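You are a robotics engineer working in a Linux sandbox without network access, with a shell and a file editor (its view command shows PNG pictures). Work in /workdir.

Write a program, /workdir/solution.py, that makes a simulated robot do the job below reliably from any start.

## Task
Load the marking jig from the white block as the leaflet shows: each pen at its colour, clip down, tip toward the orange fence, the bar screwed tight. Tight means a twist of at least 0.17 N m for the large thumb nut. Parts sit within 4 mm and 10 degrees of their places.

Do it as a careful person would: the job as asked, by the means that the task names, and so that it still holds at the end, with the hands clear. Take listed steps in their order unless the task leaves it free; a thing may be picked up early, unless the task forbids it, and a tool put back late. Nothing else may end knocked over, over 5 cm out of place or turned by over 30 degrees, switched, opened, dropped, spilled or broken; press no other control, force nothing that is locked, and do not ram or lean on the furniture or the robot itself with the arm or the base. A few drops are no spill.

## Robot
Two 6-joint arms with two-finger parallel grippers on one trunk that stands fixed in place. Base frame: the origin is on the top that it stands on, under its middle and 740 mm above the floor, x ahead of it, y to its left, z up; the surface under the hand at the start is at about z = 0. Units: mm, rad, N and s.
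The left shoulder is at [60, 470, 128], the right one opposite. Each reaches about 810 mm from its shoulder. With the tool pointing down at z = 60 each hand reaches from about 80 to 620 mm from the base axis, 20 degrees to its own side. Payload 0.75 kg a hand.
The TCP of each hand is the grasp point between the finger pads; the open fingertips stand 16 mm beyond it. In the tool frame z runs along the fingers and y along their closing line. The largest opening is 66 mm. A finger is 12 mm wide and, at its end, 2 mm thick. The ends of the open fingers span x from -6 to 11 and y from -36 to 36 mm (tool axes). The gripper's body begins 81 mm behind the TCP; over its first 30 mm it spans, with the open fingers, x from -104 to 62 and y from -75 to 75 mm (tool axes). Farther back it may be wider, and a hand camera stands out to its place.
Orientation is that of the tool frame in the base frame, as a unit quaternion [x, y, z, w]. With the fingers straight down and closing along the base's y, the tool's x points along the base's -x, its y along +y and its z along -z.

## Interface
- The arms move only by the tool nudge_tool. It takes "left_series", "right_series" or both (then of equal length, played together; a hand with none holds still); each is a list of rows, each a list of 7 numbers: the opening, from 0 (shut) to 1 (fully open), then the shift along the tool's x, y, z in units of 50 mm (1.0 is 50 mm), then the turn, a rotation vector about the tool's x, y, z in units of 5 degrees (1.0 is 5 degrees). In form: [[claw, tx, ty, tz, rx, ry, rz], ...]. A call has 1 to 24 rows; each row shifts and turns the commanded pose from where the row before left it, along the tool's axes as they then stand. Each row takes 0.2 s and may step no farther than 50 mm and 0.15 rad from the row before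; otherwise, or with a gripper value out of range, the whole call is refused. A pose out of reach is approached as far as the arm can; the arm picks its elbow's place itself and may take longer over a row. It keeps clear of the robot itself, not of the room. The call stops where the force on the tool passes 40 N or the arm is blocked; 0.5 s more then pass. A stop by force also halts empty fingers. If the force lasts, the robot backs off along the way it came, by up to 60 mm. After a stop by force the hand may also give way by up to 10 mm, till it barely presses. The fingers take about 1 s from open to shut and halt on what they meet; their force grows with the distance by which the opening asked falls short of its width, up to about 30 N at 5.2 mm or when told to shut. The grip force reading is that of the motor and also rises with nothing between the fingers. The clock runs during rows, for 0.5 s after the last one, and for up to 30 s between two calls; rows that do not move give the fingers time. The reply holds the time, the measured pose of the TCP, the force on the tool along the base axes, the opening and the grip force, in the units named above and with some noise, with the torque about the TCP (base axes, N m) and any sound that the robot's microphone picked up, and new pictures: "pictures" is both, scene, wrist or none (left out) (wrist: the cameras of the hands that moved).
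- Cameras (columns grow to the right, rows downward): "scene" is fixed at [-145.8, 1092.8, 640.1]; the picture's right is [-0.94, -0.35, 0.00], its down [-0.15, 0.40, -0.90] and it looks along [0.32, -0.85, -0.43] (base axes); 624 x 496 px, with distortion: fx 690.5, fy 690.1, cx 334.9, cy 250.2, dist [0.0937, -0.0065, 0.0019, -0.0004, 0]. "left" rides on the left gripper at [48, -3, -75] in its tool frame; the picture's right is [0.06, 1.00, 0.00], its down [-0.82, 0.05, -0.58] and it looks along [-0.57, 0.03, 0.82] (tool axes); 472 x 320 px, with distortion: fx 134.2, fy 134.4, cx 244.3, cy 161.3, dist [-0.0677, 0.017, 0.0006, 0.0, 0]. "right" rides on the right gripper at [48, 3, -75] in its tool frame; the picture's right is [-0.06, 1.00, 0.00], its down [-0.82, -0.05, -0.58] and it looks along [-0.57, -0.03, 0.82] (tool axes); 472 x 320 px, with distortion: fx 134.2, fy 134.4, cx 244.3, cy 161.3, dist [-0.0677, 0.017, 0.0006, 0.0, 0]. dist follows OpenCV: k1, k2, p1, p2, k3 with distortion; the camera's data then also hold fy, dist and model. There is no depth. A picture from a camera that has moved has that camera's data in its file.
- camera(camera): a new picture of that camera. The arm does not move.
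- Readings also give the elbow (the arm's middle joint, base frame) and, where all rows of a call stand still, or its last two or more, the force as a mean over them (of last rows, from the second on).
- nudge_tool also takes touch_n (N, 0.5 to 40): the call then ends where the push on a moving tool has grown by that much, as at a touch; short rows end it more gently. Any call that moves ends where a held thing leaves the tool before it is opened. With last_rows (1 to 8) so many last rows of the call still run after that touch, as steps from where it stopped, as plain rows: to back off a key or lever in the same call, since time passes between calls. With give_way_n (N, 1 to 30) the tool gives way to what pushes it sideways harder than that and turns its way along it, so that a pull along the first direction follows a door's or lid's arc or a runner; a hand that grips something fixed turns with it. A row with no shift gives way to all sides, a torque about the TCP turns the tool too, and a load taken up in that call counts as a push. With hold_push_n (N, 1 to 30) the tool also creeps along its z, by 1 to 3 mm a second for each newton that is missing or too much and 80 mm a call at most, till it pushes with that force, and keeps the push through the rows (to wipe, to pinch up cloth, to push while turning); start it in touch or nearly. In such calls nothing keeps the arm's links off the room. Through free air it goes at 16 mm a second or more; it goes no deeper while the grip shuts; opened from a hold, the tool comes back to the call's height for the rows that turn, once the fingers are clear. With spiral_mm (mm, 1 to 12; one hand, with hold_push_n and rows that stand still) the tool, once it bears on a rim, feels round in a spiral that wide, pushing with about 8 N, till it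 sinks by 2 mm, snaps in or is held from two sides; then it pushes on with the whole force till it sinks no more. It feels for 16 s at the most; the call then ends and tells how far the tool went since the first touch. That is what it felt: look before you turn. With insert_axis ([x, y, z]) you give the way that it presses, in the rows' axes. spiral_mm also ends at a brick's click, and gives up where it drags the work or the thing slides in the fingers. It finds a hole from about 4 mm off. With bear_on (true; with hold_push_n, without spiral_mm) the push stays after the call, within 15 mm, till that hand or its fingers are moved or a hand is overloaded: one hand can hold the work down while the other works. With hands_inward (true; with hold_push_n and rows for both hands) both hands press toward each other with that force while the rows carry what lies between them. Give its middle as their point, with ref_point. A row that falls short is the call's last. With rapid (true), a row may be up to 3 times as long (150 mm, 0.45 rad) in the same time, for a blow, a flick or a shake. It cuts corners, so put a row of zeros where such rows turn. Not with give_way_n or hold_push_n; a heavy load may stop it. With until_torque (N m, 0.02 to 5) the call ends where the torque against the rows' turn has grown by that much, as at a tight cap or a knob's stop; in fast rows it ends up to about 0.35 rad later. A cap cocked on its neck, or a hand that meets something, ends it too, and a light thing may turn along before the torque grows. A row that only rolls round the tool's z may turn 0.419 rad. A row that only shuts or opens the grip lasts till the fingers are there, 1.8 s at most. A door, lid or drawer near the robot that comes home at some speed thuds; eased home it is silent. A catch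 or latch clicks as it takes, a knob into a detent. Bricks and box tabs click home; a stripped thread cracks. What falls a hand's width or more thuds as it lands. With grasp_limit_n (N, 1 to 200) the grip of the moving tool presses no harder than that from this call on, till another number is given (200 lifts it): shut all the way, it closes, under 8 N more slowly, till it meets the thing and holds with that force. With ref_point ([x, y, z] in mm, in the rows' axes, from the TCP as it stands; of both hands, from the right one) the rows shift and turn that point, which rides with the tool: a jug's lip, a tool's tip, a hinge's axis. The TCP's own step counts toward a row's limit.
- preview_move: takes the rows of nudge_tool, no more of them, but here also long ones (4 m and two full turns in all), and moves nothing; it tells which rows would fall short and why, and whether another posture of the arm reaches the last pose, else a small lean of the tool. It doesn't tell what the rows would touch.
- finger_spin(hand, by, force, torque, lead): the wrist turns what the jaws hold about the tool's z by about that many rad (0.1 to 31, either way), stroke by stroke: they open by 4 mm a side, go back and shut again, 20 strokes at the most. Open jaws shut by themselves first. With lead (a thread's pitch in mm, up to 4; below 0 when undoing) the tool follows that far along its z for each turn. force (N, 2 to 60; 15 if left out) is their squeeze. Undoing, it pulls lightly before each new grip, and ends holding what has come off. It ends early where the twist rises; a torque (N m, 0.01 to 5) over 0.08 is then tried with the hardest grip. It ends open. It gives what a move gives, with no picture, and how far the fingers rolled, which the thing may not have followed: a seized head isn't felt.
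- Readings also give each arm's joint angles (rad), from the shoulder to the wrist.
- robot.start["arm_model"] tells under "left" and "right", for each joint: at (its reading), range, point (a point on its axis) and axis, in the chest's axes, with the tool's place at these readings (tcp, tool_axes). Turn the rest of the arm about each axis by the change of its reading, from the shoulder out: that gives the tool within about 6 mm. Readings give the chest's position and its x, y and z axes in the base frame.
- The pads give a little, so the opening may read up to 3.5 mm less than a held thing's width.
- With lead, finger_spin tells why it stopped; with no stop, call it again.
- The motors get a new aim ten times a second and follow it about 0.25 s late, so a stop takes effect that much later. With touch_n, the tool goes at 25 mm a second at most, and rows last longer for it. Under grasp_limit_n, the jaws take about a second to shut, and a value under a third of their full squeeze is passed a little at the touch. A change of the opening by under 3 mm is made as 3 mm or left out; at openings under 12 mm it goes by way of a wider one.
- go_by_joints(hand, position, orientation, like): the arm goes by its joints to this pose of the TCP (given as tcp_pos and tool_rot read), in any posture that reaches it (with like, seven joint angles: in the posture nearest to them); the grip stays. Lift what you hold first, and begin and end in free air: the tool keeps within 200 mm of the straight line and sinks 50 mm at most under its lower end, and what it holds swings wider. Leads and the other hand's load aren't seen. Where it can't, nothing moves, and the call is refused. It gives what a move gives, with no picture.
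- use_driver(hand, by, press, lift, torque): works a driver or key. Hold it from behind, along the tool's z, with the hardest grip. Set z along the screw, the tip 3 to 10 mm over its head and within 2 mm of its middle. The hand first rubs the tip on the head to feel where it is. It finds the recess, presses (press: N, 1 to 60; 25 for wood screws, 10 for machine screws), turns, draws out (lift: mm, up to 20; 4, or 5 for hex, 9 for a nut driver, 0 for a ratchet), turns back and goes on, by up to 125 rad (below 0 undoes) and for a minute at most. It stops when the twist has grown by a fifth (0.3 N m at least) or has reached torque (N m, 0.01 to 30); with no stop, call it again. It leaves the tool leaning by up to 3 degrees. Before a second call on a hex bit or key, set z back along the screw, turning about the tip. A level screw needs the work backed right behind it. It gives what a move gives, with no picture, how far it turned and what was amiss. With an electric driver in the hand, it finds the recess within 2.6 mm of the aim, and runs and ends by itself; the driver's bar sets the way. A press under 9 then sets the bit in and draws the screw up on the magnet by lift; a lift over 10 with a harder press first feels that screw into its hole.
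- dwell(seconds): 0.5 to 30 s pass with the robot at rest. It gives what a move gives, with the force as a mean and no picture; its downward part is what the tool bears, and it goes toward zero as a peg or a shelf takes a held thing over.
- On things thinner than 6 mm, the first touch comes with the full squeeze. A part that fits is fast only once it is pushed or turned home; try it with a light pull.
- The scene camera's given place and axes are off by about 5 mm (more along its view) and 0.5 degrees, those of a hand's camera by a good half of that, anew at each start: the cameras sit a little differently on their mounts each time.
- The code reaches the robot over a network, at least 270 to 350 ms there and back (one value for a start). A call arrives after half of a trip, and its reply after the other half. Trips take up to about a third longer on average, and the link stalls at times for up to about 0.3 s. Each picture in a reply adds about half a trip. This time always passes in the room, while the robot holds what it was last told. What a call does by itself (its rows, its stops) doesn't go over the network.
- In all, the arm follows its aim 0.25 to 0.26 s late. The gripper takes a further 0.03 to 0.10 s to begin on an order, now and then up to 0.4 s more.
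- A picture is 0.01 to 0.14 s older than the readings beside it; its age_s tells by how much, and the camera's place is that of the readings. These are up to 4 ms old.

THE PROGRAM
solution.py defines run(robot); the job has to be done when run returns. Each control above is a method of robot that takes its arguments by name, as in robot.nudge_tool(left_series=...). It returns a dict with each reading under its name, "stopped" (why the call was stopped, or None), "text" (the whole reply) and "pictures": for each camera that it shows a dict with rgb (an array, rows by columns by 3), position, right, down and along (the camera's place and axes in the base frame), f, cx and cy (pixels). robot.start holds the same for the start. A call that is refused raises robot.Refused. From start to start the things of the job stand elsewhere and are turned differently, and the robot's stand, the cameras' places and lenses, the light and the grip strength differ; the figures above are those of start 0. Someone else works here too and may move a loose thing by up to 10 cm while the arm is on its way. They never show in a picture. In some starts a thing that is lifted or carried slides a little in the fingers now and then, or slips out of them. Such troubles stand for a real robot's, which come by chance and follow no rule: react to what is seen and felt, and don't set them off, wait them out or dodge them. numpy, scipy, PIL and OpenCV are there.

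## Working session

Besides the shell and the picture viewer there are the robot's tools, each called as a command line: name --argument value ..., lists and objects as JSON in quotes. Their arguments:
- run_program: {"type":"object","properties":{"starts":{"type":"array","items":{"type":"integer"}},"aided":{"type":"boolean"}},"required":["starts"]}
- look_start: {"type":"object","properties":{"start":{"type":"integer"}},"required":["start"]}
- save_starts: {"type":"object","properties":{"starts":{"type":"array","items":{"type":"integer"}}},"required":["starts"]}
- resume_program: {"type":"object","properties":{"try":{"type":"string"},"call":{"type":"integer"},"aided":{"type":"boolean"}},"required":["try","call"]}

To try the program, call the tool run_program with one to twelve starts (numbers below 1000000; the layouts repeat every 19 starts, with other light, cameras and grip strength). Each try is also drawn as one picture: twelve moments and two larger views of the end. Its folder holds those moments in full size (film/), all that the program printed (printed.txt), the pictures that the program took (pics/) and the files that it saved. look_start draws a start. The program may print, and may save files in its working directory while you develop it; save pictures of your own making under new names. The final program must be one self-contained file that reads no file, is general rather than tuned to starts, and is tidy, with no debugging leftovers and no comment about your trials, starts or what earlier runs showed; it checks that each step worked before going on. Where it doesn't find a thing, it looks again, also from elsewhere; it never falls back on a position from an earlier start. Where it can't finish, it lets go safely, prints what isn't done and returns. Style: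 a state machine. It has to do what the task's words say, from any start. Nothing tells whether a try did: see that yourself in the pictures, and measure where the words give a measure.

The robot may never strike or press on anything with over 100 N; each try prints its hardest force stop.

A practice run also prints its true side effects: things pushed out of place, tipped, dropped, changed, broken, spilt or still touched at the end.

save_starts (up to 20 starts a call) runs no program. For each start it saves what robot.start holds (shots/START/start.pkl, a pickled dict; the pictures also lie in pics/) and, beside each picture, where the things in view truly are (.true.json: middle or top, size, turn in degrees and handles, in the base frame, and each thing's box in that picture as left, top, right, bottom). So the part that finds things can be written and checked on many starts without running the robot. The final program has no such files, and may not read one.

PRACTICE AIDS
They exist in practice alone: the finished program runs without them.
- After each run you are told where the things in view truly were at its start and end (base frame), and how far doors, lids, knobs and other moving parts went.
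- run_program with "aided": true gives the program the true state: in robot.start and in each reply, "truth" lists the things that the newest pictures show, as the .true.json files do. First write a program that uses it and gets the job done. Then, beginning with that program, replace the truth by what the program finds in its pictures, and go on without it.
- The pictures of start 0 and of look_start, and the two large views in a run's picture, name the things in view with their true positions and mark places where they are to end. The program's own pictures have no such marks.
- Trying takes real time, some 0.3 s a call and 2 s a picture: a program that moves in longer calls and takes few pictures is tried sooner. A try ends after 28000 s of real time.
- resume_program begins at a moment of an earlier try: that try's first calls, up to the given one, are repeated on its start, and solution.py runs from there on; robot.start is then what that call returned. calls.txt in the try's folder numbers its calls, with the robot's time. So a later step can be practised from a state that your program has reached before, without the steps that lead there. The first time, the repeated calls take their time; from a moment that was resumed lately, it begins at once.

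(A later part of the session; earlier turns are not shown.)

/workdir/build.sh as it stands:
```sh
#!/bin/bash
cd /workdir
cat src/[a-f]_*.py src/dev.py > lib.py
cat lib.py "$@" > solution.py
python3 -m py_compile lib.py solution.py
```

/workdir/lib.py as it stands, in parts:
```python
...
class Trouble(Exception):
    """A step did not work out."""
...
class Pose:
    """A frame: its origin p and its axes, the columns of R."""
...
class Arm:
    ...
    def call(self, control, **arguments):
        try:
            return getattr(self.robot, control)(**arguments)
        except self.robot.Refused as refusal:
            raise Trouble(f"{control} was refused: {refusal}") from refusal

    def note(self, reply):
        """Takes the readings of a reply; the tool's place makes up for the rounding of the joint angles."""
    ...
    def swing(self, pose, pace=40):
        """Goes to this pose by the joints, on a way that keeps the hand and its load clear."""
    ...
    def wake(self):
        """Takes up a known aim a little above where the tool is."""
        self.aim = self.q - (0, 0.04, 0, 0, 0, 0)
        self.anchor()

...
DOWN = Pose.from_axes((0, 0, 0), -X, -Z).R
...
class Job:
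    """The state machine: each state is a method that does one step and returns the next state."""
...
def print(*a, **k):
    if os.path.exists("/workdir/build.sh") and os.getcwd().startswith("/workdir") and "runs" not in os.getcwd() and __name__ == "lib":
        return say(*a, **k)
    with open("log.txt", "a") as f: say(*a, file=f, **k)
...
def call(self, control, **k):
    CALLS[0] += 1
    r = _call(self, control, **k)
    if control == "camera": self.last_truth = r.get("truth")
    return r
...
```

```bash
cd /workdir && cat src/x12.py src/x13.py src/x14.py; cat src/e_grips.py
```

```text
import random
CHANCE = dict(pen=0.0, bar=1.0, nut=1.0)
SPAN = dict(pen=(3, 40), bar=(8, 30), nut=(6, 24))
STOP_AT = "reach_for_bar"
_take, _nudge = Arm.take, Arm.nudge
DICE = random.Random(0)
LAST = [False]
LEFT = dict(pen=0, bar=0, nut=0)
def take(self, thing, held):
    stray = thing.kind == "pen" and not thing.seat
    _take(self, thing, held)
    self.drop_in = None
    if not stray and LEFT[thing.kind] > 0 and DICE.random() < CHANCE[thing.kind]:
        self.drop_in = DICE.randint(*SPAN[thing.kind])
    if not stray: LAST[0] = False
def nudge(self, rows, aim, **options):
    if self.load and getattr(self, "drop_in", None) is not None:
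        if len(rows) > self.drop_in:
            k, self.drop_in = self.drop_in, None
            LEFT[self.load.kind] -= 1
            rows = rows[:k] + [[0.1 + self.width / 66, 0, 0, 0, 0, 0, 0]] * 2 + [[0.0] * 7] * 2
            self.note(self.call("nudge_tool", **{self.side + "_series": rows}))
            where = self.pose() @ self.held
            self.wake()
            raise Trouble(f"TEST DROP {self.load.colour or self.load.kind} row {k} at {where.p.round()} {where.R[:, 2]} w {self.width}")
        self.drop_in -= len(rows)
    return _nudge(self, rows, aim, **options)
Arm.take, Arm.nudge = take, nudge
_wake_up = Job.wake_up
def wake_up(self):
    DICE.seed(int(np.asarray(self.robot.start["pictures"]["left"]["rgb"]).sum()))
    return _wake_up(self)
Job.wake_up = wake_up
if STOP_AT:
    def finish_early(self): print("early finish")
    setattr(Job, STOP_AT, finish_early)

_wake_up2 = Job.wake_up
def wake_up(self):
    self.robot.start.setdefault("pictures", {})
    for arm in self.arms.values():
        arm.open(66)
        self.robot.start["pictures"][arm.side] = self.robot.camera(camera=arm.side)["pictures"][arm.side]
    state = _wake_up2(self)
    self.station.things = [Thing("pen", lying(s), None, ("slot", s)) for s in range(10)]
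    return state
Job.wake_up = wake_up
def read_block(self):
    for pen in self.station.all("pen"): pen.colour = self.station.strip[pen.seat[1]]
    return self.decide
Job.read_block = read_block

_wake_up2 = Job.wake_up
def wake_up(self):
    self.robot.start.setdefault("pictures", {})
    for arm in self.arms.values():
        arm.open(66)
        self.robot.start["pictures"][arm.side] = self.robot.camera(camera=arm.side)["pictures"][arm.side]
    state = _wake_up2(self)
    self.station.things = [Thing("pen", lying(s), None, ("slot", s)) for s in range(7)] + [Thing("pen", standing(h, 0), c, ("hole", h)) for h, c in ((2, "black"), (7, "grey"))]
    return state
Job.wake_up = wake_up
def read_block(self):
    for pen in self.station.all("pen"): pen.colour = pen.colour or self.station.strip[pen.seat[1]]
    return self.decide
Job.read_block = read_block


# ----------------------------------------------------------------------------- ways to hold things

DOWN = Pose.from_axes((0, 0, 0), -X, -Z).R
PAD = np.array([3.5, 0, 10])        # the point between the fingertips that holds the bar
PEN_OPENING = 26.0
BAR_RISE = 3.5                      # how far that point stays above the bar's middle in a deep grip
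BAR_BALANCE = 50.0                  # held farther than this from its middle, the bar cannot be lifted level
NUT_DEPTH, SCREW_DEPTH = 11.5, 13.0     # how far the TCP stays above a nut's middle, to lift it and to turn it


def over(place, z, front, point=1.5 * X):
    """Pose of the tool pointing down at this height, with its x at this heading and this point of it over the place."""
    return Pose.from_axes(place + Z * z, heading(front), -Z) @ Pose(-point * (1, 1, 0))


def pen_grip(roll):
    """Pose in the tool frame of a pen that is held from the side, with its clip away from the hand."""
    pen = Pose.from_axes(PAD, Z, np.array([np.cos(30 * DEG), 0, np.sin(30 * DEG)]))
    return pen @ Pose(6 * Z) @ rotation(Z, roll)


def rod_grip(way, shift, slant, lean, rise):
    """Pose of the tool in the frame of a rod (y along it): shifted and slanted along the rod, and leaning across it."""
    axes = Pose.from_axes((0, 0, 0), way * Y, way * Y * np.sin(slant) - Z * np.cos(slant))
    return Pose((0, shift, rise)) @ rotation(Y, lean) @ axes @ Pose(-PAD)


def squared_grip(way, shift, slant, _, rise):
    """The same grip once the fingers have rolled a flat-sided rod to their lean."""
    return rod_grip(way, shift, slant, 0, rise)


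def roomy(obstacles, opening, pose, room=0.3, berth=0):
    """Whether the hand has this much room at this pose, and its body a berth on top of that."""
    points = hand_points(opening)
    return (obstacles.clearance(pose.outer(points)) > room + np.interp(points[:, 2], (-70, 0), (berth, 0))).all()


def free_spots(obstacles, outline):
    """Places on the table between the robot and the jig where there is room for these points."""
    spots = [np.array([x, y, 0.0]) for x in (135, 160) for y in range(-200, 201, 20)]
    return [spot for spot in spots if obstacles.clearance(spot + outline + 8 * Z).min() > 6]


def slot_roll(arm, slot):
    """How far the hand has to lean about a pen to reach this slot with it."""
    for roll in np.array([0, 5, 10, 15, 20]) * DEG:
        place = lying(slot) @ pen_grip(roll).inverse()
        if arm.ease(place, place.moved(Z * 50)) > 0.08:
            break
    return roll


def slot_view(arm, slot):
    """Pose of the tool from which its camera looks down on a pen in this slot."""
    return lying(slot).moved(Z * 40) @ pen_grip(slot_roll(arm, slot)).inverse()


def plan_pen(arm, pen, slot):
    """The grip that gets this pen from its hole into the slot, and the heading that its clip needs for it."""
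    obstacles, hole, roll = arm.obstacles(but=pen), pen.seat[1], slot_roll(arm, slot)
    options = []
    for offset in np.array([0, -10, 10, -20, 20, -30]) * DEG:
        way = (90 if hole < 5 else 270) * DEG + offset
        grasp = standing(hole, way) @ pen_grip(0).inverse()
        poses = [grasp, grasp.moved(Z * 55), grasp @ Pose(-35 * Z)]
        if all(roomy(obstacles, PEN_OPENING, pose, 2) for pose in poses):
            options.append((min(arm.ease(*poses), 0.12), -abs(offset), way))
    if not options or max(options)[0] < 0.02:
        raise Trouble(f"no grip for the pen in hole {hole}")
    return pen_grip(roll), max(options)[2] - roll


def bar_seat(pose):
    """Pose on the studs of a bar that lies this way round."""
    return Pose(BAR_SEAT) @ rotation(Z, 0 if pose.R[1, 1] > 0 else np.pi)


def plan_bar(arms, bar):
    """The arm, grip and opening that take the bar, if possible deep and near its middle; None if there are none."""
    seat, options = bar_seat(bar.pose), []
    for arm in arms:
        obstacles, away = arm.obstacles(but=bar), arm.chain.sign * seat.R[1, 1]
        for shift, slant, lean, rise, opening in itertools.product(
                (0, -12, 12, -24, 24, -36, 36, -100, 100, -148, 148), (30, 20, 10, 40), (0, -7, 7, -14, 14, -21, 21),
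                (BAR_RISE, 8), (36, 30)):
            cost = abs(shift) / 8 + abs(slant - 30) / 10 + abs(lean) / 7 + (36 - opening) / 6 + rise
            options.append((cost, arm, obstacles, (away, shift, slant * DEG, lean * DEG, rise), opening))
    for _, arm, obstacles, style, opening in sorted(options, key=lambda option: option[0]):
        grasp, place = along_bar(bar.pose) @ rod_grip(*style), seat @ squared_grip(*style)
        poses = [grasp, grasp.moved(Z * 70)]
        if abs(style[1]) < BAR_BALANCE:
            poses += [place, place.moved(Z * 50)]
        if (arm.ease(*poses) > 0.08 and roomy(obstacles, opening, grasp)
                and roomy(obstacles, opening + 4, grasp.moved(Z * 8))):
            return arm, style, opening
    return None


def plan_drag(arm):
    """The step across the bar that takes it, held by an end, to where it has most room."""
    obstacles, pose = arm.obstacles(), arm.pose()
    bar = pose @ arm.held
    line = bar.outer(np.arange(-160, 161, 10)[:, None] * Y + 8 * Z)
    steps = [unit(bar.R[:, 0] * (1, 1, 0)) * length + 2 * Z for length in (36, -36, 24, -24, 12, -12)]
    steps = [step for step in steps
             if arm.ease(pose.moved(step)) > 0.02 and roomy(obstacles, 30, pose.moved(step + Z * 6))]
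    if not steps:
        raise Trouble("no room to drag the bar")
    return max(steps, key=lambda step: sum(np.minimum(obstacles.clearance(line + share * step), 12).mean()
                                           for share in (0.4, 0.7, 1)))


def plan_bar_aside(arm):
    """Where the held bar is laid, and the tool's pose for it; one that is held on edge is leant to fall flat."""
    obstacles, bar, edgeways = arm.obstacles(), arm.pose() @ arm.held, arm.width < 16
    outline = np.array([(x, y, 0) for x in (-22, 0, 22) for y in range(-160, 161, 20)])
    spots = [BAR_REST] + sorted(free_spots(obstacles, outline), key=lambda spot: (-spot[0], abs(spot[1] - bar.p[1])))
    options = list(itertools.product(spots, np.array([45, -45, 39, -39]) * DEG)) if edgeways else []
    for spot, lean in options + [(spot, 0) for spot in spots]:
        flat = Pose(spot + Z * BAR_HALF, bar_seat(bar).R)
        leant = Pose(flat.p - 12 * np.sign(lean) * X) @ rotation(Y, lean) @ Pose((0, 0, 0), flat.R)
        pose = (leant @ ON_EDGE if edgeways else leant) @ arm.held.inverse()
        pose = pose.moved(Z * (spot[2] + 1 - pose.outer(arm.carried()[0].corners)[:, 2].min()))
        if arm.ease(pose, pose.moved(Z * 30), pose @ Pose(-25 * Z)) > 0.03 and roomy(obstacles, arm.width + 6, pose):
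            return flat, pose
    raise Trouble("no place to lay the bar down")


def plan_nut(own, other, nut):
    """The arm, pose and opening that take the nut, and whether that grip is straight enough to screw it on; or None."""
    axis, options = nut.pose.R[:, 2], []
    fronts = [heading(a) for a in np.arange(0, 360, 15) * DEG] if abs(axis[2]) > 0.7 else [axis, -axis]
    styles = [(own, True, 0, NUT_DEPTH)] if axis[2] > 0.9 else []
    styles += itertools.product((own, other), [False], range(-45, 46, 15), (NUT_DEPTH, 14))
    for (arm, straight, tilt, depth), front in itertools.product(styles, fronts):
        axes = Pose.from_axes(nut.pose.p, front, -Z) @ rotation(Y, tilt * DEG)
        pose = axes @ Pose((0 if straight else -3, 0, -depth))
        ease = arm.ease(pose, pose @ Pose(-40 * Z))
        cost = np.arccos(np.clip(-axis @ axes.R[:, 2], -1, 1)) / (15 * DEG) + depth / 3 + 0.2 * front[0] - 10 * straight
        if ease > 0.06:
            options += [(cost - 2 * min(ease, 0.4) - opening / 10, arm, pose, opening, straight)
                        for opening in (44, 36, 32)]
    obstacles = {arm: arm.obstacles(but=nut) for arm in (own, other)}
    for _, arm, pose, opening, straight in sorted(options, key=lambda option: option[0]):
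        if roomy(obstacles[arm], opening, pose) and roomy(obstacles[arm], opening + 5, pose.moved(Z * 3)):
            return arm, pose, opening, straight
    return None


def plan_handover(giver, taker):
    """Where the giver sets its nut down so that the taker can take it: the tool's pose, and the nut's afterwards."""
    obstacles, corners = giver.obstacles(), np.vstack([prism.corners for prism in giver.carried()])
    spots = free_spots(obstacles, 34 * np.array([X, -X, Y, -Y, 0 * X]))
    options, here = [], giver.pose().p
    for spot, angle, tilt in itertools.product(spots, np.arange(0, 360, 30) * DEG, range(-50, 51, 10)):
        axes = Pose.from_axes(spot, heading(angle), -Z) @ rotation(Y, tilt * DEG)
        lean = np.arccos(np.clip((axes @ giver.held).R[2, 2], -1, 1)) / DEG
        cost = min(lean, 60 + abs(lean - 90))
        if lean < 22 or abs(lean - 90) < 22:
            pose = axes @ Pose(-giver.held.p)
            pose = pose.moved(Z * (0.5 - pose.outer(corners)[:, 2].min()))
            options.append((cost + 0.1 * abs(tilt) + 0.02 * np.linalg.norm(spot - here), spot, pose, lean < 22))
    reach = {tuple(spot): taker.ease(Pose(spot + 19 * Z, DOWN), Pose(spot + 60 * Z, DOWN)) for spot in spots}
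    options = [(cost - 40 * min(giver.ease(pose), reach[tuple(spot)], 0.4), spot, pose, stands)
               for cost, spot, pose, stands in options]
    for _, spot, pose, stands in sorted(options, key=lambda option: option[0]):
        if min(giver.ease(pose, pose.moved(Z * 40)), reach[tuple(spot)]) > 0.06 and roomy(obstacles, 40, pose, 0):
            return pose, upright(spot) if stands else Pose(spot + 12.5 * Z, (pose @ giver.held).R)
    raise Trouble("no place to set the nut down")


def plan_stray(arms, pen):
    """The arm, grip and opening that take a stray pen, if possible so that it can be stood in the block; or None."""
    options = []
    for arm, way, shift, slant, lean in itertools.product(arms, (1, -1), (0, 12, -16, 28, -34, 44), (30, 5, -25, 45),
                                                          (0, -15, 15, -30, 30, -45, 45)):
        handy = arm.side == "left" and way > 0 and slant >= 30 and abs(shift) < 20
        cost = abs(shift) / 12 + abs(slant - 20) / 15 + abs(lean) / 12 - 8 * handy
        options.append((cost, arm, (way, shift, slant * DEG, lean * DEG)))
    obstacles = {arm: arm.obstacles(but=pen) for arm in arms}
    for _, arm, style in sorted(options, key=lambda option: option[0]):
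        grasp = along_pen(pen.pose) @ rod_grip(*style, 0)
        if arm.ease(grasp, grasp.moved(Z * 40)) < 0.05:
            continue
        for rise, opening in itertools.product((0.5, 2.5, 4.5), (PEN_OPENING, 20)):
            if all(roomy(obstacles[arm], opening, grasp.moved(Z * (rise + above)), 0, 8) for above in (0, 6, 20, 40)):
                return arm, (*style, rise), opening
    return None


def plan_aside(giver, taker):
    """Where on the table the giver lays its pen so that the taker can take it handily: the tool's pose there."""
    obstacles, options = giver.obstacles(), []
    held = Pose.from_axes(giver.held.p, Z, giver.held.R[:, 2])
    for angle in np.arange(0, 360, 30) * DEG:
        outline = rotation(Z, angle).outer([(x, y, 0) for x in range(-80, 81, 20) for y in (-25, 0, 25)])
        for spot in free_spots(obstacles, outline):
            pen = Pose.from_axes(spot + Z * (PEN_RADIUS + 3), -Z, heading(angle))
            pose, grasp = pen @ held.inverse(), along_pen(pen) @ rod_grip(1, 0, 30 * DEG, 0, 0)
            ease = giver.ease(pose, pose.moved(Z * 40))
            if ease > 0.05:
                handiness = np.clip(taker.ease(grasp, grasp.moved(Z * 40)), -0.3, 0.4)
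                options.append((min(ease, 0.2) + handiness, pose, grasp))
    for _, pose, grasp in sorted(options, key=lambda option: -option[0]):
        if roomy(obstacles, PEN_OPENING, pose, -2, 12) and roomy(obstacles, PEN_OPENING, grasp, -2, 12):
            return pose
    raise Trouble("no place to lay the pen down")


def plan_return(arm):
    """The pose in which the held pen can be stood in a free hole, and that hole; None if there is none."""
    obstacles, held = arm.obstacles(), Pose.from_axes(arm.held.p, Z, arm.held.R[:, 2])
    for hole in sorted(set(arm.station.free_holes()) - arm.station.unseen, reverse=True):
        for way in (270 if hole >= 5 else 70) * DEG + np.array([0, -10, 10, -20, 20]) * DEG:
            pose = (standing(hole, way) @ held.inverse()).moved(Z * 15)
            poses = [pose, pose.moved(Z * 40), pose @ Pose(-35 * Z)]
            if arm.ease(*poses) > 0.02 and all(roomy(obstacles, PEN_OPENING, pose, 2, 4) for pose in poses):
                return Pose(HOLES[hole] + Z * PEN_STANDING_Z, (pose @ arm.held).R), hole
    return None
```

```bash
cd /workdir && cat src/b_station.py | sed -n 1,175p; grep -n "def rough_nuts" -A95 src/d_sight.py
```

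```text
# ----------------------------------------------------------------------------- the station

COLOURS = ("blue", "red", "green", "grey", "black")     # in the order in which the leaflet loads them
PLATE_TOP = 11.8
SLOT_Y = 117.0 - 26.0 * np.arange(10)
STRIP_X = 220.2
WALL_X, FENCE_X = 239.1, 384.3
STUDS = {"left": np.array([347.1, 147.0, 0]), "right": np.array([347.1, -147.0, 0])}
STUD_SHOULDER, STUD_TOP = 34.0, 58.0
BLOCK_TOP = 47.6
HOLES = [np.array([261.0 + 42 * column, y, 0]) for y in (231.0, 279.0) for column in range(5)]
PEN_RADIUS, PEN_HALF = 5.9, 70.0
PEN_STANDING_Z, PEN_LYING_Z = 76.0, 27.4
PEN_SHOULDER_Z, PEN_CLIP_Z, PEN_PIVOT_Z = 134.0, 122.0, 28.0
BAR_SEAT, BAR_REST = np.array([347.1, 0, 41.0]), np.array([460.0, 0, 15.6])
ON_EDGE = rotation(Y, 90 * DEG)
BAR_HALF, BAR_HOLE, NUT_HALF = 5.8, 147.0, 7.5
NUT_STARTED_Z, NUT_HOME_Z = 60.5, 54.7
TAPE_Y = (-307.4, -292.0)


def fixtures():
    """The table with its tape, the jig, the block, the bar's rest and the nuts' tray."""
    parts = [box((-300, 900), (-900, 560), (-5, 0), "table", "none"),
             box((209.7, 396.7), (-159.5, 159.5), (0, PLATE_TOP), "plate"),
             box((233.3, WALL_X), (-130.5, 130.5), (PLATE_TOP, 29.2), "white"),
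             box((FENCE_X, 392.2), (-130.5, 130.5), (PLATE_TOP, 34), "orange"),
             box((211, 229.5), (-130.3, 130.3), (PLATE_TOP, PLATE_TOP + 0.2), "white", "top"),
             box((235.1, 455.2), (209.8, 300.1), (0, BLOCK_TOP), "white"),
             box((40, 500), TAPE_Y, (0, 0.1), "yellow", "top"),
             box((245.3, 354.9), (-239.6, -200.1), (0, 7.7), "white"),
             box((438.1, 481.9), (-129.8, 129.8), (0, 5.5), "white")]
    parts += [box((438.1, 481.9), (y - 5.8, y + 5.8), (5.5, 15.6), "white") for y in (110, -110)]
    parts += [post(x, -220, 2.2, (7.7, 20), "steel", "none", 6) for x in (270, 330)]
    tooth = np.array([(-11, PLATE_TOP), (-11, 22.1), (-4.1, 29.1), (4.1, 29.1), (11, 22.1), (11, PLATE_TOP)])
    half_tooth = np.vstack([tooth[:3], [(0.9, 29.1), (0.9, PLATE_TOP)]])
    outlines = [tooth + (y - 13, 0) for y in SLOT_Y[:-1]]
    outlines += [(half_tooth + (130, 0)) * (side, 1) for side in (1, -1)]
    for near, far in ((269.2, 283.2), (341.0, 353.1)):
        parts += [Prism([(near, y, z) for y, z in outline], X * (far - near), "white") for outline in outlines]
    for x, y, _ in STUDS.values():
        parts.append(post(x, y, 6.8, (PLATE_TOP, STUD_SHOULDER), "steel"))
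        parts.append(post(x, y, 3, (STUD_SHOULDER, STUD_TOP), "steel", "none", 8))
        parts += [post(screw, np.sign(y) * 148, 4.9, (PLATE_TOP, 14), "black", sides=10) for screw in (225.2, 382.1)]
    return parts


def easel(foot, half_width):
    """The room that a leaflet on its easel takes up."""
    wedge = np.array([(0, -half_width, 0), (204, -half_width, 280), (330, -half_width, 0)])
    return Prism(wedge, Y * 2 * half_width, "white").placed(foot)


def neighbour():
    """The station on the other side of the tape."""
    return [easel(Pose((485, -630, 0)), 250), box((222, 440), (-800, -355), (0, 35), "white"),
            box((240, 420), (-800, -377), (0, 110), "white")]


def pen_shape(colour):
    """A pen about its middle, with z towards its tip and x towards its clip."""
    return [post(0, 0, PEN_RADIUS, (-55.7, 50.5), colour),
            post(0, 0, 2.7, (-PEN_HALF, -58.7), "chrome", sides=6),
            post(0, 0, 5.6, (-58.7, -55.7), "chrome", "none", 8),
            post(0, 0, 5.4, (50.5, PEN_HALF), "chrome", sides=8, taper=0.25)]


# The bar about its middle, with y along it; the nut about its middle, with its collar towards -z.
BAR = [box((-9.8, 9.8), (-159.6, 159.6), (-5.6, 6), "bar"),
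       *(post(0, y, 3.5, (6, 6.1), "hole", "top", 8) for y in (BAR_HOLE, -BAR_HOLE))]
NUT = [post(0, 0, 12.3, (-3.5, 7.5), "brass", sides=16), post(0, 0, 8.3, (-7.5, -3.5), "brass"),
       post(0, 0, 3, (-7.6, 7.6), "hole", sides=8)]
SHAPES = dict(bar=BAR, nut=NUT, pen=pen_shape("grey"), **{colour: pen_shape(colour) for colour in COLOURS})


def standing(hole, clip):
    """Pose of a pen that stands in this hole with its clip at this heading."""
    return Pose.from_axes(HOLES[hole] + Z * PEN_STANDING_Z, heading(clip), -Z)


def lying(slot):
    """Pose of a pen that lies in this slot as the leaflet shows."""
    return Pose.from_axes((FENCE_X - PEN_HALF - 2.3, SLOT_Y[slot], PEN_LYING_Z), -Z, X)


def along_pen(pose):
    return rod_frame(pose.p, pose.R[:, 2])


def same_line(pen, other):
    """Whether two poses of a pen lie along one another, seen from above."""
    across, along, _ = along_pen(pen).inner(other.p)
    return abs(across) < 6 and abs(along) < 60 and abs(pen.R[:, 2] @ other.R[:, 2]) > 0.97


def along_bar(pose):
    return rod_frame(pose.p, pose.R[:, 1])


def on_edge(bar):
    return abs(bar.R[2, 2]) < 0.7


def upright(place):
    """Pose of a nut whose collar rests on this place."""
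    return Pose(place + Z * NUT_HALF)


def started_nut(side):
    return Pose(STUDS[side] + Z * NUT_STARTED_Z)


def balanced(camera):
    """The camera's colours with the cast taken out, so that the table comes out at 1."""
    bright = camera.rgb[camera.mask > 0]
    bright = bright[bright.sum(1) >= np.percentile(bright.sum(1), 55)]
    return np.median(bright, 0)


def tints(colours):
    """How strongly each balanced colour is orange, blue, red or green, from 0 to 1."""
    r, g, b = np.moveaxis(colours / (colours.max(-1, keepdims=True) + 0.08), -1, 0)
    return {name: np.clip(value, 0, 1) for name, value in dict(
        orange=np.minimum((g - b - 0.08) * 8, (r - g - 0.2) * 8), blue=(b - np.maximum(r, g) - 0.15) * 6,
        red=np.minimum((r - g - 0.3) * 6, (b - g + 0.16) * 12), green=(g - np.maximum(r, b) - 0.12) * 6).items()}


def rough_station(camera):
    """Pose of the station as this camera has it, by the fence, the dark plate and the coloured strip."""
    cell, middle = 4.0, np.array([305.0, 0, 20])
    steps = np.arange(-110, 111) * cell
    grid = np.stack(np.meshgrid(steps, steps, [0.0], indexing="ij"), -1)[:, :, 0]
    patch = np.s_[68:153, 68:153]
    x, y, _ = np.moveaxis(grid[patch] + middle, -1, 0)
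    wanted = [(abs(x - 388) < 8) & (abs(y) < 130), (abs(x - STRIP_X) < 10) & (abs(y) < 130),
              (abs(x - 312) < 24) & (abs(y) < 155) | (abs(x - 254) < 10) & (abs(y) < 155)]
    wanted = [(w / w.sum()).astype(np.float32) for w in wanted]
    white, best = balanced(camera), (-1.0, None)
    for yaw in np.arange(-32, 33, 4) * DEG:
        frame = Pose(middle, turn(Z * yaw))
        colours, visible = camera.read(camera.project(frame.outer(grid)))
        tint = tints(colours / white)
        shade = (colours / white).mean(-1)
        found = [2 * tint["orange"], 1.5 * (tint["blue"] + tint["red"] + tint["green"]),
                 0.5 * ((shade < 0.75) & (shade > 0.15))]
        score = sum(cv2.matchTemplate((f * visible).astype(np.float32), w, cv2.TM_CCORR) for f, w in zip(found, wanted))
        i, j = np.unravel_index(score.argmax(), score.shape)
        if score[i, j] > best[0]:
            best = score[i, j], frame @ Pose(np.array([i - 68, j - 68, 0]) * cell - middle)
    return best[1]


class Thing:
    """A pen, the bar or a nut. Its seat is ("hole", n), ("slot", n), ("stud", side), ("studs", 0) or None."""

    def __init__(self, kind, pose, colour=None, seat=None):
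        self.kind, self.pose, self.colour, self.seat = kind, pose, colour, seat

    def prisms(self, pose=None):
        return [prism.placed(pose or self.pose) for prism in SHAPES[self.colour or self.kind]]


class Station:
    """What is known of the things at the station."""

    def __init__(self):
        self.fixtures = fixtures()
        self.strip = []                     # colour that each slot asks for
        self.things = []                    # loose things whose place is known and that no hand holds
        self.unseen = set()                 # holes that a lost pen may have fallen into
        self.easel = easel(Pose((466, 0, 0)), 330)      # until it is seen, as near and as wide as it can be

    def all(self, kind):
116:def rough_nuts(camera):
117-    """Places of the brass-coloured spots of a nut's size, the clearest first."""
118-    plan = Plan(camera, 12, (-60, 580), (-420, 420), 2.0)
119-    r, g, b = np.moveaxis(plan.colours, -1, 0)
120-    hue = (g - b) / np.maximum(r - b, 0.01)
121-    brass = (r - b > 0.3 * r) & (r > 0.25) & (hue > 0.58) & (hue < 1.2) & (plan.visible > 0)
122-    below = camera.pose.p + (plan.points - camera.pose.p) * camera.pose.p[2] / (camera.pose.p[2] - 12)
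123-    aside = np.abs(below[..., 1] - np.mean(TAPE_Y))
124-    on_tape, widths = brass & (aside < 12), (brass & (aside < 22)).sum(1) * plan.cell
125-    in_view = (plan.visible > 0).all(1, where=aside < 12)
126-    for row in np.flatnonzero(on_tape.any(1)):      # a nut is redder than the tape next to it, or much wider
127-        about = np.s_[max(row - 22, 0):row + 23]
128-        if not in_view[row] or widths[row] < np.median(widths[about][in_view[about]]) + 14:
129-            brass[row] &= ~on_tape[row] | (hue[row] < np.median(hue[about][on_tape[about]]) - 0.05)
130-    score, places = plan.mean(brass, 0, 12), []
131-    while score.max() > 0.55:
132-        place = plan.points[np.unravel_index(score.argmax(), score.shape)]
133-        distances = np.linalg.norm(plan.points - place, axis=-1)
134-        places.append(plan.points[brass & (distances < 17)].mean(0))
135-        score[distances < 24] = 0
136-    return places
137-
138-
139-def nut_plan(camera, top):
140-    """The level plane about a nut's top, how yellow it is in each cell, and the cells near its middle."""
141-    plan = Plan(camera, top[2], (top[0] - 27, top[0] + 27), (top[1] - 27, top[1] + 27), 0.3)
142-    r, _, b = np.moveaxis(plan.colours, -1, 0)
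143-    return plan, np.clip(((r - b) / r - 0.08) / 0.3, 0, 1), np.linalg.norm(plan.points - top, axis=-1) < 10
144-
145-
146-def nut_hole(camera, top):
147-    """Middle of the hole in a nut whose top is near this point and at its height; None if it does not show.
148-
149-    The top may mirror the lamp, so glare counts as brass."""
150-    plan, yellow, near = nut_plan(camera, top)
151-    chroma = plan.colours[..., 0] - plan.colours[..., 2] * (1 - 0.55 * plan.glare)
152-    brass = (plan.mean(np.maximum(yellow, plan.glare), 5, 10) > 0.7) & (plan.mean(yellow, 0, 16) > 0.1)
153-    sure = near & brass & (plan.roundness(chroma, 3.1) > 0.55)
154-    depth = sure * (1 - plan.mean(chroma, 0, 3.1) / np.maximum(plan.mean(chroma, 4, 6), 0.05))
155-    return plan.points[depth > 0.9 * depth.max()].mean(0) if depth.max() > 0.15 else None
156-
157-
158-def nut_is_flipped(camera, hole):
159-    """Whether a slanted view shows the narrow collar about this hole, rather than the wide head."""
160-    plan, yellow, _ = nut_plan(camera, hole)
161-    rim = np.linalg.norm(plan.points - hole - 10.9 * unit((hole - camera.pose.p) * (1, 1, 0)), axis=-1) < 0.8
162-    print("   rim", np.maximum(yellow, plan.glare)[rim].mean().round(2))
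163-    return np.maximum(yellow, plan.glare)[rim].mean() < 0.6
164-
165-
166-def nut_on_stud(camera, stud):
167-    """Height of the middle of the nut on this stud, from where a slanted view shows its hole; None if there is none."""
168-    hole = nut_hole(camera, stud + Z * (NUT_HALF + (NUT_STARTED_Z + NUT_HOME_Z) / 2))
169-    if hole is None:
170-        return None
171-    sight = (hole - camera.pose.p) / np.linalg.norm((hole - camera.pose.p)[:2])
172-    top = hole + sight * ((stud - hole)[:2] @ sight[:2])
173-    return top[2] - NUT_HALF if np.linalg.norm((top - stud)[:2]) < 1.8 else None
174-
175-
176-def nut_from_above(camera, place, solids):
177-    """Pose of the nut near this place: upright if its hole shows, else on its side by the step of its outline."""
178-    floor = np.median(solids.heights(place + 5 * np.array([0 * X, X, -X, Y, -Y])))
179-    top = camera.pose.p + (place - camera.pose.p) * (floor + 15 - camera.pose.p[2]) / (place - camera.pose.p)[2]
180-    hole = nut_hole(camera, top)
181-    if hole is not None:
182-        return Pose(hole - Z * NUT_HALF)
183-    plan, yellow, near = nut_plan(camera, top)
184-    offsets, best = plan.points[35:-34, 35:-34] - top, (0.15, None)
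185-    for angle in np.arange(0, 360, 4) * DEG:
186-        along, across = offsets @ heading(angle), np.abs(offsets @ heading(angle + np.pi / 2))
187-        shape = ((np.abs(along) < 7.5) & (across < np.where(along > -3.5, 12.5, 8.3))).astype(np.float32)
188-        score = near * cv2.filter2D(yellow - 0.6, -1, shape / shape.sum())
189-        if score.max() > best[0]:
190-            middle = plan.points[np.unravel_index(score.argmax(), score.shape)] - Z * 2.5
191-            best = score.max(), Pose.from_axes(middle, Z, heading(angle))
192-    return best[1]
193-
194-
195-def rough_bar(camera, prisms, z):
196-    """Score and pose of the long dark stripe at about this height that the known prisms explain least."""
197-    plan = Plan(camera, z, (130, 560), (-440, 330), 3.0)
198-    known = cv2.erode(plan.sketch(camera.pose.p, prisms).max(-1), np.ones((3, 3))) < 0.65
199-    return plan.stripe(np.clip((0.52 - plan.colours.max(-1)) / 0.15, 0, np.where(known, 0.35, 1)), 320, 20)
200-
201-
202-def at_rest(pose, solids, length, radius):
203-    """The pose of a rod (y along it) with the height and slope at which it lies on what is under it."""
204-    steps = np.linspace(-length / 2, length / 2, 80)
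205-    heights = np.max([solids.heights(pose.outer(steps[:, None] * Y + side * X)) for side in (-4, 0, 4)], 0)
206-    slope = min(np.linspace(-0.5, 0.5, 201), key=lambda slope: (heights - slope * steps).max() + abs(slope))
207-    return rod_frame(np.r_[pose.p[:2], (heights - slope * steps).max() + radius], pose.R[:, 1] * (1, 1, 0) + Z * slope)
208-
209-
210-def bar_at_rest(pose, solids):
211-    return at_rest(pose, solids, 316, 10) @ ON_EDGE if on_edge(pose) else at_rest(pose, solids, 316, BAR_HALF)
```

```bash
cd /workdir && cat > src/x16.py <<'E'

import random
DICE = random.Random(SEED)
DROPS = [4]
_set_nut = Job.set_nut
def set_nut(self):
    arm = self.arm
    if DROPS[0] == 0:
        print("early finish"); return None
    DROPS[0] -= 1
    spot = np.array([DICE.uniform(235, 340), DICE.uniform(-20, 135) * -arm.chain.sign, DICE.uniform(75, 95)])
    arm.swing(Pose(spot - DOWN @ arm.held.p, DOWN))
    rows = [[0.1 + arm.width / 66, 0, 0, 0, 0, 0, 0]] * 2 + [[0.0] * 7] * 2
    arm.note(arm.call("nudge_tool", **{arm.side + "_series": rows}))
    arm.wake()
    self.setbacks = 0
    raise Trouble(f"TEST DROP at {spot.round()}")
Job.set_nut = set_nut
E
for s in 170 171 173 178; do grep -m1 "== lift_nut" runs/043_start$s/log.txt; done; head -3 runs/043_start170/calls.txt; sed -n 385,400p runs/043_start170/calls.txt | cut -c1-100
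```

```text
== lift_nut t 857.8 calls 391 cpu 84 
== lift_nut t 831.0 calls 384 cpu 85 
== lift_nut t 878.9 calls 392 cpu 86 
== lift_nut t 836.9 calls 390 cpu 86 
1 1.0 s go_by_joints
2 2.1 s go_by_joints
3 5.5 s nudge_tool
385 842.1 s nudge_tool
386 847.9 s nudge_tool
387 851.1 s nudge_tool
388 853.2 s nudge_tool
389 855.5 s nudge_tool
390 857.8 s nudge_tool
391 858.2 s camera
392 860.3 s go_by_joints
393 863.4 s nudge_tool
394 864.5 s go_by_joints
395 868.9 s nudge_tool
396 869.2 s camera
397 871.9 s go_by_joints
398 873.8 s nudge_tool
399 874.2 s camera
400 877.4 s nudge_tool
```

```bash
cd /workdir && echo "SEED=1" > tmp/seed.py && ./build.sh src/x13.py tmp/seed.py src/x16.py
```

```text
(no output)
```

resume_program --try "043_start170" --call 391 --aided true

```text
start 170: the program ran to its end; ended at 2069 s after 581 calls; force stops 0; side effects: jig nut1 on the floor; picture: runs/044_start170/film.png
truly, at the start (base frame, mm): thick pen middle [301.0, 231.0, 76.0], turned 8.0 degrees; thick pen middle [259.0, 280.0, 76.0], turned -14.0 degrees; thick pen middle [385.0, 230.0, 76.0], turned 20.0 degrees; thick pen middle [385.0, 279.0, 76.0], turned 0.0 degrees; thick pen middle [259.0, 231.0, 76.0], turned -6.0 degrees; thick pen middle [301.0, 279.0, 76.0], turned 12.0 degrees; thick pen middle [427.0, 232.0, 76.0], turned -18.0 degrees; thick pen middle [343.0, 231.0, 76.0], turned 5.0 degrees; thick pen middle [427.0, 278.0, 76.0], turned 16.0 degrees; thick pen middle [343.0, 279.0, 76.0], turned -9.0 degrees; clamp bar middle [460.0, 0.0, 22.0], turned -90.0 degrees; large thumb nut middle [157.0, -77.0, 8.0], turned -111.0 degrees; large thumb nut middle [191.0, -202.0, 8.0], turned 109.0 degrees; pen grip middle [405.0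, -445.0, 33.0], turned -70.0 degrees; ink refill middle [404.0, -386.0, 52.0], turned -90.0 degrees; pen grip middle [355.0, -445.0, 33.0], turned -90.0 degrees
truly, at the end (base frame, mm): thick pen middle [312.0, 117.0, 27.0], turned 90.0 degrees; thick pen middle [313.0, 65.0, 27.0], turned 90.0 degrees; thick pen middle [311.0, 91.0, 27.0], turned -90.0 degrees; thick pen middle [313.0, 13.0, 27.0], turned -90.0 degrees; thick pen middle [313.0, 39.0, 27.0], turned 90.0 degrees; thick pen middle [335.0, -58.0, 34.0], turned -132.0 degrees; thick pen middle [313.0, -14.0, 31.0], turned 90.0 degrees; thick pen middle [332.0, -72.0, 33.0], turned 72.0 degrees; thick pen middle [314.0, -118.0, 30.0], turned 88.0 degrees; thick pen middle [310.0, -95.0, 33.0], turned -98.0 degrees; clamp bar middle [381.0, 4.0, 41.0], turned -77.0 degrees; large thumb nut middle [300.0, -104.0, 46.0], turned 38.0 degrees; ink refill middle [254.0, -386.0, 52.0], turned -90.0 degrees; ink refill middle [304.0, -386.0, 52.0], turned -90.0 degrees; ink refill middle [354.0, -386.0, 52.0], turned -90.0 degrees; pen grip middle [255.0, -445.0, 33.0], turned -80.0 degrees
reach_for_bar: the bar is not where it was seen
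reach_for_bar: the bar is not where it was seen
lift_nut: the nut is not where it was seen
set_nut: TEST DROP at [ 249. -111.   90.]
set_nut: TEST DROP at [262. -57.  84.]
survey: nothing new was found on the table
lift_nut: the right fingers shut to 11.0 mm instead of 23.3
Not done: the right nut, the left nut
```

```bash
cd /workdir; grep -v "^      settle\|   seat\|^look" runs/044_start170/log.txt | cut -c1-190 | head -150
```

```text
== wake_up t 858.2 calls 0 cpu 1 
== find_station t 865.2 calls 4 cpu 1 
== read_strip t 872.4 calls 8 cpu 13 
== read_block t 896.6 calls 16 cpu 15 
== survey t 896.6 calls 16 cpu 15 
   bar [346.27  30.09  39.67] False 47 0.51
   survey [('bar', array([343.,  30.,  20.])), ('nut', array([157., -78.,   8.])), ('nut', array([ 192., -200.,    8.]))] [[485.0, -214.0, 0.0], [485.0, 266.0, 2.0]]
== reach_for_bar t 925.1 calls 32 cpu 18 
   bar [346.76  48.56  39.93] False 81 0.33
   bar [347.    29.52  39.69] False 77 0.36
   bar [342.58  44.31  43.78] True 87 0.2
   bar [342.37  26.44  43.93] True 78 0.19
   bar [346.77  47.33  39.81] False 85 0.25
   bar shift 4.0
   bar [346.8   51.58  39.84] False 78 0.22
   bar plan right [1.   0.   0.52 0.   3.5 ] 36
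   bar [346.53  51.5   40.1 ] False 85 0.49
   bar [346.72  51.5   43.96] True 82 0.12
reach_for_bar: the bar is not where it was seen
== recover t 951.6 calls 43 cpu 23 
== survey t 963.9 calls 48 cpu 23 
   bar [346.32  21.48  39.6 ] False 48 0.46
   survey [('nut', array([157., -78.,   8.])), ('nut', array([ 192., -200.,    8.])), ('bar', array([346.,  30.,  20.])), ('nut', array([ 266., -293.,    8.]))] [[487.0, -216.0, -9.0], [485.
== reach_for_bar t 988.0 calls 62 cpu 27 
   bar [346.74  49.52  39.74] False 69 0.45
   bar [346.78  30.22  39.64] False 64 0.5
   bar [344.11  44.2   43.82] True 81 0.11
   bar [348.57  28.75  44.  ] True 70 0.11
   bar [346.87  47.41  39.81] False 86 0.17
   bar shift 4.5
   bar [346.83  51.82  39.74] False 76 0.22
   bar plan right [1.   0.   0.52 0.   3.5 ] 36
   bar [346.95  51.99  45.96] False 81 0.37
   bar [342.98  52.05  43.9 ] True 39 0.49
reach_for_bar: the bar is not where it was seen
== recover t 1013.2 calls 73 cpu 32 
== survey t 1025.4 calls 78 cpu 32 
   bar [346.58   2.5   39.81] False 34 0.41
   survey [('nut', array([157., -78.,   8.])), ('nut', array([ 192., -200.,    8.])), ('nut', array([ 266., -293.,    8.])), ('bar', array([343.,   2.,  20.]))] [[484.0, -214.0, 3.0], [485.0
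== reach_for_bar t 1048.3 calls 92 cpu 36 
   bar [346.84  46.27  39.83] False 90 0.39
   bar [346.9    1.86  39.82] False 61 0.59
   bar [350.26  43.29  43.95] True 98 0.23
   bar [348.82   0.56  43.96] True 61 0.23
   bar [346.98   0.49  39.74] False 70 0.44
   bar shift -1.0
   bar [347.02   0.16  39.85] False 70 0.44
   bar seat [-0.05 -0.03  0.32 -0.16 -0.03  0.28] 72 0.49
== lift_nut t 1063.8 calls 99 cpu 41 
lift_nut: the nut is not where it was seen
== recover t 1075.4 calls 104 cpu 42 
== lift_nut t 1085.7 calls 109 cpu 42 
   nut plan [ 191.95 -202.      7.5 ] [0. 0. 1.] right True [ 0.  0. -1.] [-1.  0.  0.] 44
   nut shift [-0.36 -0.02  0.  ]
   nut shift [-0.11  0.79  0.  ]
   rim 1.0
== set_nut t 1105.2 calls 120 cpu 44 
set_nut: TEST DROP at [ 249. -111.   90.]
== recover t 1111.0 calls 123 cpu 44 
the nut has slipped out of the right hand
== lift_nut t 1120.5 calls 128 cpu 44 
   nut plan [157.32 -77.15   7.5 ] [0. 0. 1.] right True [ 0.  0. -1.] [-1.  0.  0.] 44
   nut shift [-0.59  0.15  0.  ]
   nut shift [ 0.04 -0.07  0.  ]
   rim 0.98
== set_nut t 1141.2 calls 139 cpu 47 
set_nut: TEST DROP at [262. -57.  84.]
== recover t 1147.6 calls 142 cpu 47 
the nut has slipped out of the right hand
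== lift_nut t 1157.3 calls 147 cpu 47 
== survey t 1157.3 calls 147 cpu 47 
   survey [] [[487.0, -215.0, -9.0], [485.0, 265.0, 2.0]]
survey: nothing new was found on the table
== recover t 1181.3 calls 161 cpu 50 
== lift_nut t 1193.3 calls 166 cpu 50 
== survey t 1193.3 calls 166 cpu 50 
   survey [('nut', array([259., -36.,   8.]))] [[484.0, -213.0, 3.0], [485.0, 267.0, -1.0]]
== lift_nut t 1216.1 calls 180 cpu 53 
   nut plan [248.45 -53.69  19.3 ] [0. 0. 1.] right True [ 0.  0. -1.] [1. 0. 0.] 36
   nut shift [-6.68  1.02  0.  ]
lift_nut: the right fingers shut to 11.0 mm instead of 23.3
== recover t 1265.1 calls 204 cpu 58 
== lift_nut t 1279.8 calls 210 cpu 58 
== survey t 1279.8 calls 210 cpu 58 
   survey [('nut', array([257., -17.,   8.]))] [[484.0, -213.0, 0.0], [485.0, 267.0, -0.0]]
== lift_nut t 1305.9 calls 224 cpu 61 
   nut plan [250.24 -30.09  19.3 ] [0. 0. 1.] right True [ 0.  0. -1.] [1. 0. 0.] 36
   nut shift [-8.87  1.82  0.  ]
lift_nut: the right fingers shut to 10.6 mm instead of 23.3
== recover t 1356.2 calls 248 cpu 65 
== lift_nut t 1371.2 calls 254 cpu 66 
== survey t 1371.2 calls 254 cpu 66 
   survey [('nut', array([247., -34.,   8.]))] [[487.0, -214.0, -6.0], [486.0, 266.0, -1.0]]
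== lift_nut t 1395.4 calls 268 cpu 68 
   nut plan [252.59 -30.96  19.3 ] [0. 0. 1.] right False [ 0.26 -0.   -0.97] [-0.97  0.   -0.26] 44
   nut shift [-0.04  0.04  0.  ]
lift_nut: the right fingers shut to 31.7 mm instead of 23.3
== recover t 1425.8 calls 279 cpu 72 
recover: the right hand finds no clear way to [ 250. -350.  300.]
== recover t 1450.0 calls 283 cpu 89 
== lift_nut t 1459.8 calls 288 cpu 89 
== survey t 1459.8 calls 288 cpu 89 
   survey [('nut', array([245., -31.,   8.]))] [[482.0, -214.0, -1.0], [495.0, 265.0, 1.0]]
== lift_nut t 1485.7 calls 302 cpu 92 
   nut plan [251.84 -30.97  19.3 ] [0. 0. 1.] right False [ 0.26 -0.   -0.97] [-0.97  0.   -0.26] 44
   nut shift [-0.19  0.03  0.  ]
== hand_nut_over t 1516.4 calls 315 cpu 97 
   handover [160.  -20.    7.5] [0. 0. 1.] [-0.17  0.   -0.98]
== lift_nut t 1536.7 calls 322 cpu 100 
   nut plan [159.6  -19.62   7.5 ] [0. 0. 1.] right True [ 0.  0. -1.] [-1.  0.  0.] 44
   nut shift [-0.3 -0.   0. ]
   nut shift [-0.28  0.13  0.  ]
   rim 1.0
      STOP 1561.8 stopped in row 8 (right hand): the held thing left the tool; the commanded pose is now the measured one
lift_nut: stopped in row 8 (right hand): the held thing left the tool; the commanded pose is now the measured one
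== recover t 1562.9 calls 335 cpu 103 
the nut has slipped out of the right hand
== lift_nut t 1573.1 calls 340 cpu 103 
== survey t 1573.1 calls 340 cpu 103 
   survey [('nut', array([167., -66.,   8.]))] [[484.0, -214.0, 3.0], [486.0, 266.0, -2.0]]
== lift_nut t 1595.6 calls 354 cpu 106 
   nut plan [168.45 -63.65   7.5 ] [0. 0. 1.] right True [ 0.  0. -1.] [-1.  0.  0.] 44
   nut shift [-0.5   0.31  0.  ]
   nut shift [0.02 0.23 0.  ]
   rim 0.0
lift_nut: the nut stands on its head
== recover t 1618.8 calls 366 cpu 109 
== lift_nut t 1630.9 calls 371 cpu 109 
   nut plan [168.72 -63.66   7.5 ] [ 0. -0. -1.] right False [ 0.61  0.35 -0.71] [0.61 0.35 0.71] 44
   nut shift [-0.33  0.06  0.  ]
== hand_nut_over t 1660.7 calls 384 cpu 113 
   handover [160.  -60.   12.5] [-1.   -0.   -0.09] [-0.64  0.   -0.77]
== lift_nut t 1676.3 calls 390 cpu 115 
   nut plan [162.25 -61.56  12.5 ] [-1.  0.  0.] right False [ 0.5  -0.   -0.87] [-0.87  0.   -0.5 ] 44
== hand_nut_over t 1701.3 calls 402 cpu 117 
   handover [160.  -60.    7.5] [0. 0. 1.] [ 0.56  0.32 -0.77]
== lift_nut t 1724.8 calls 409 cpu 123 
   nut plan [155.74 -61.3    7.5 ] [0. 0. 1.] right True [ 0.  0. -1.] [-1.  0.  0.] 44
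   nut shift [-0.35  0.15  0.  ]
   nut shift [-0.17 -0.28  0.  ]
   rim 0.99
== set_nut t 1750.9 calls 421 cpu 126 
set_nut: TEST DROP at [ 303. -102.   77.]
== recover t 1757.9 calls 424 cpu 126 
the nut has slipped out of the right hand
== lift_nut t 1767.4 calls 429 cpu 126 
== survey t 1767.4 calls 429 cpu 126 
   survey [('nut', array([295., -98.,   8.])), ('nut', array([ 266., -293.,    8.]))] [[487.0, -215.0, -9.0], [485.0, 265.0, 2.0]]
== lift_nut t 1791.4 calls 443 cpu 129 
lift_nut: the nut is not where it was seen
```

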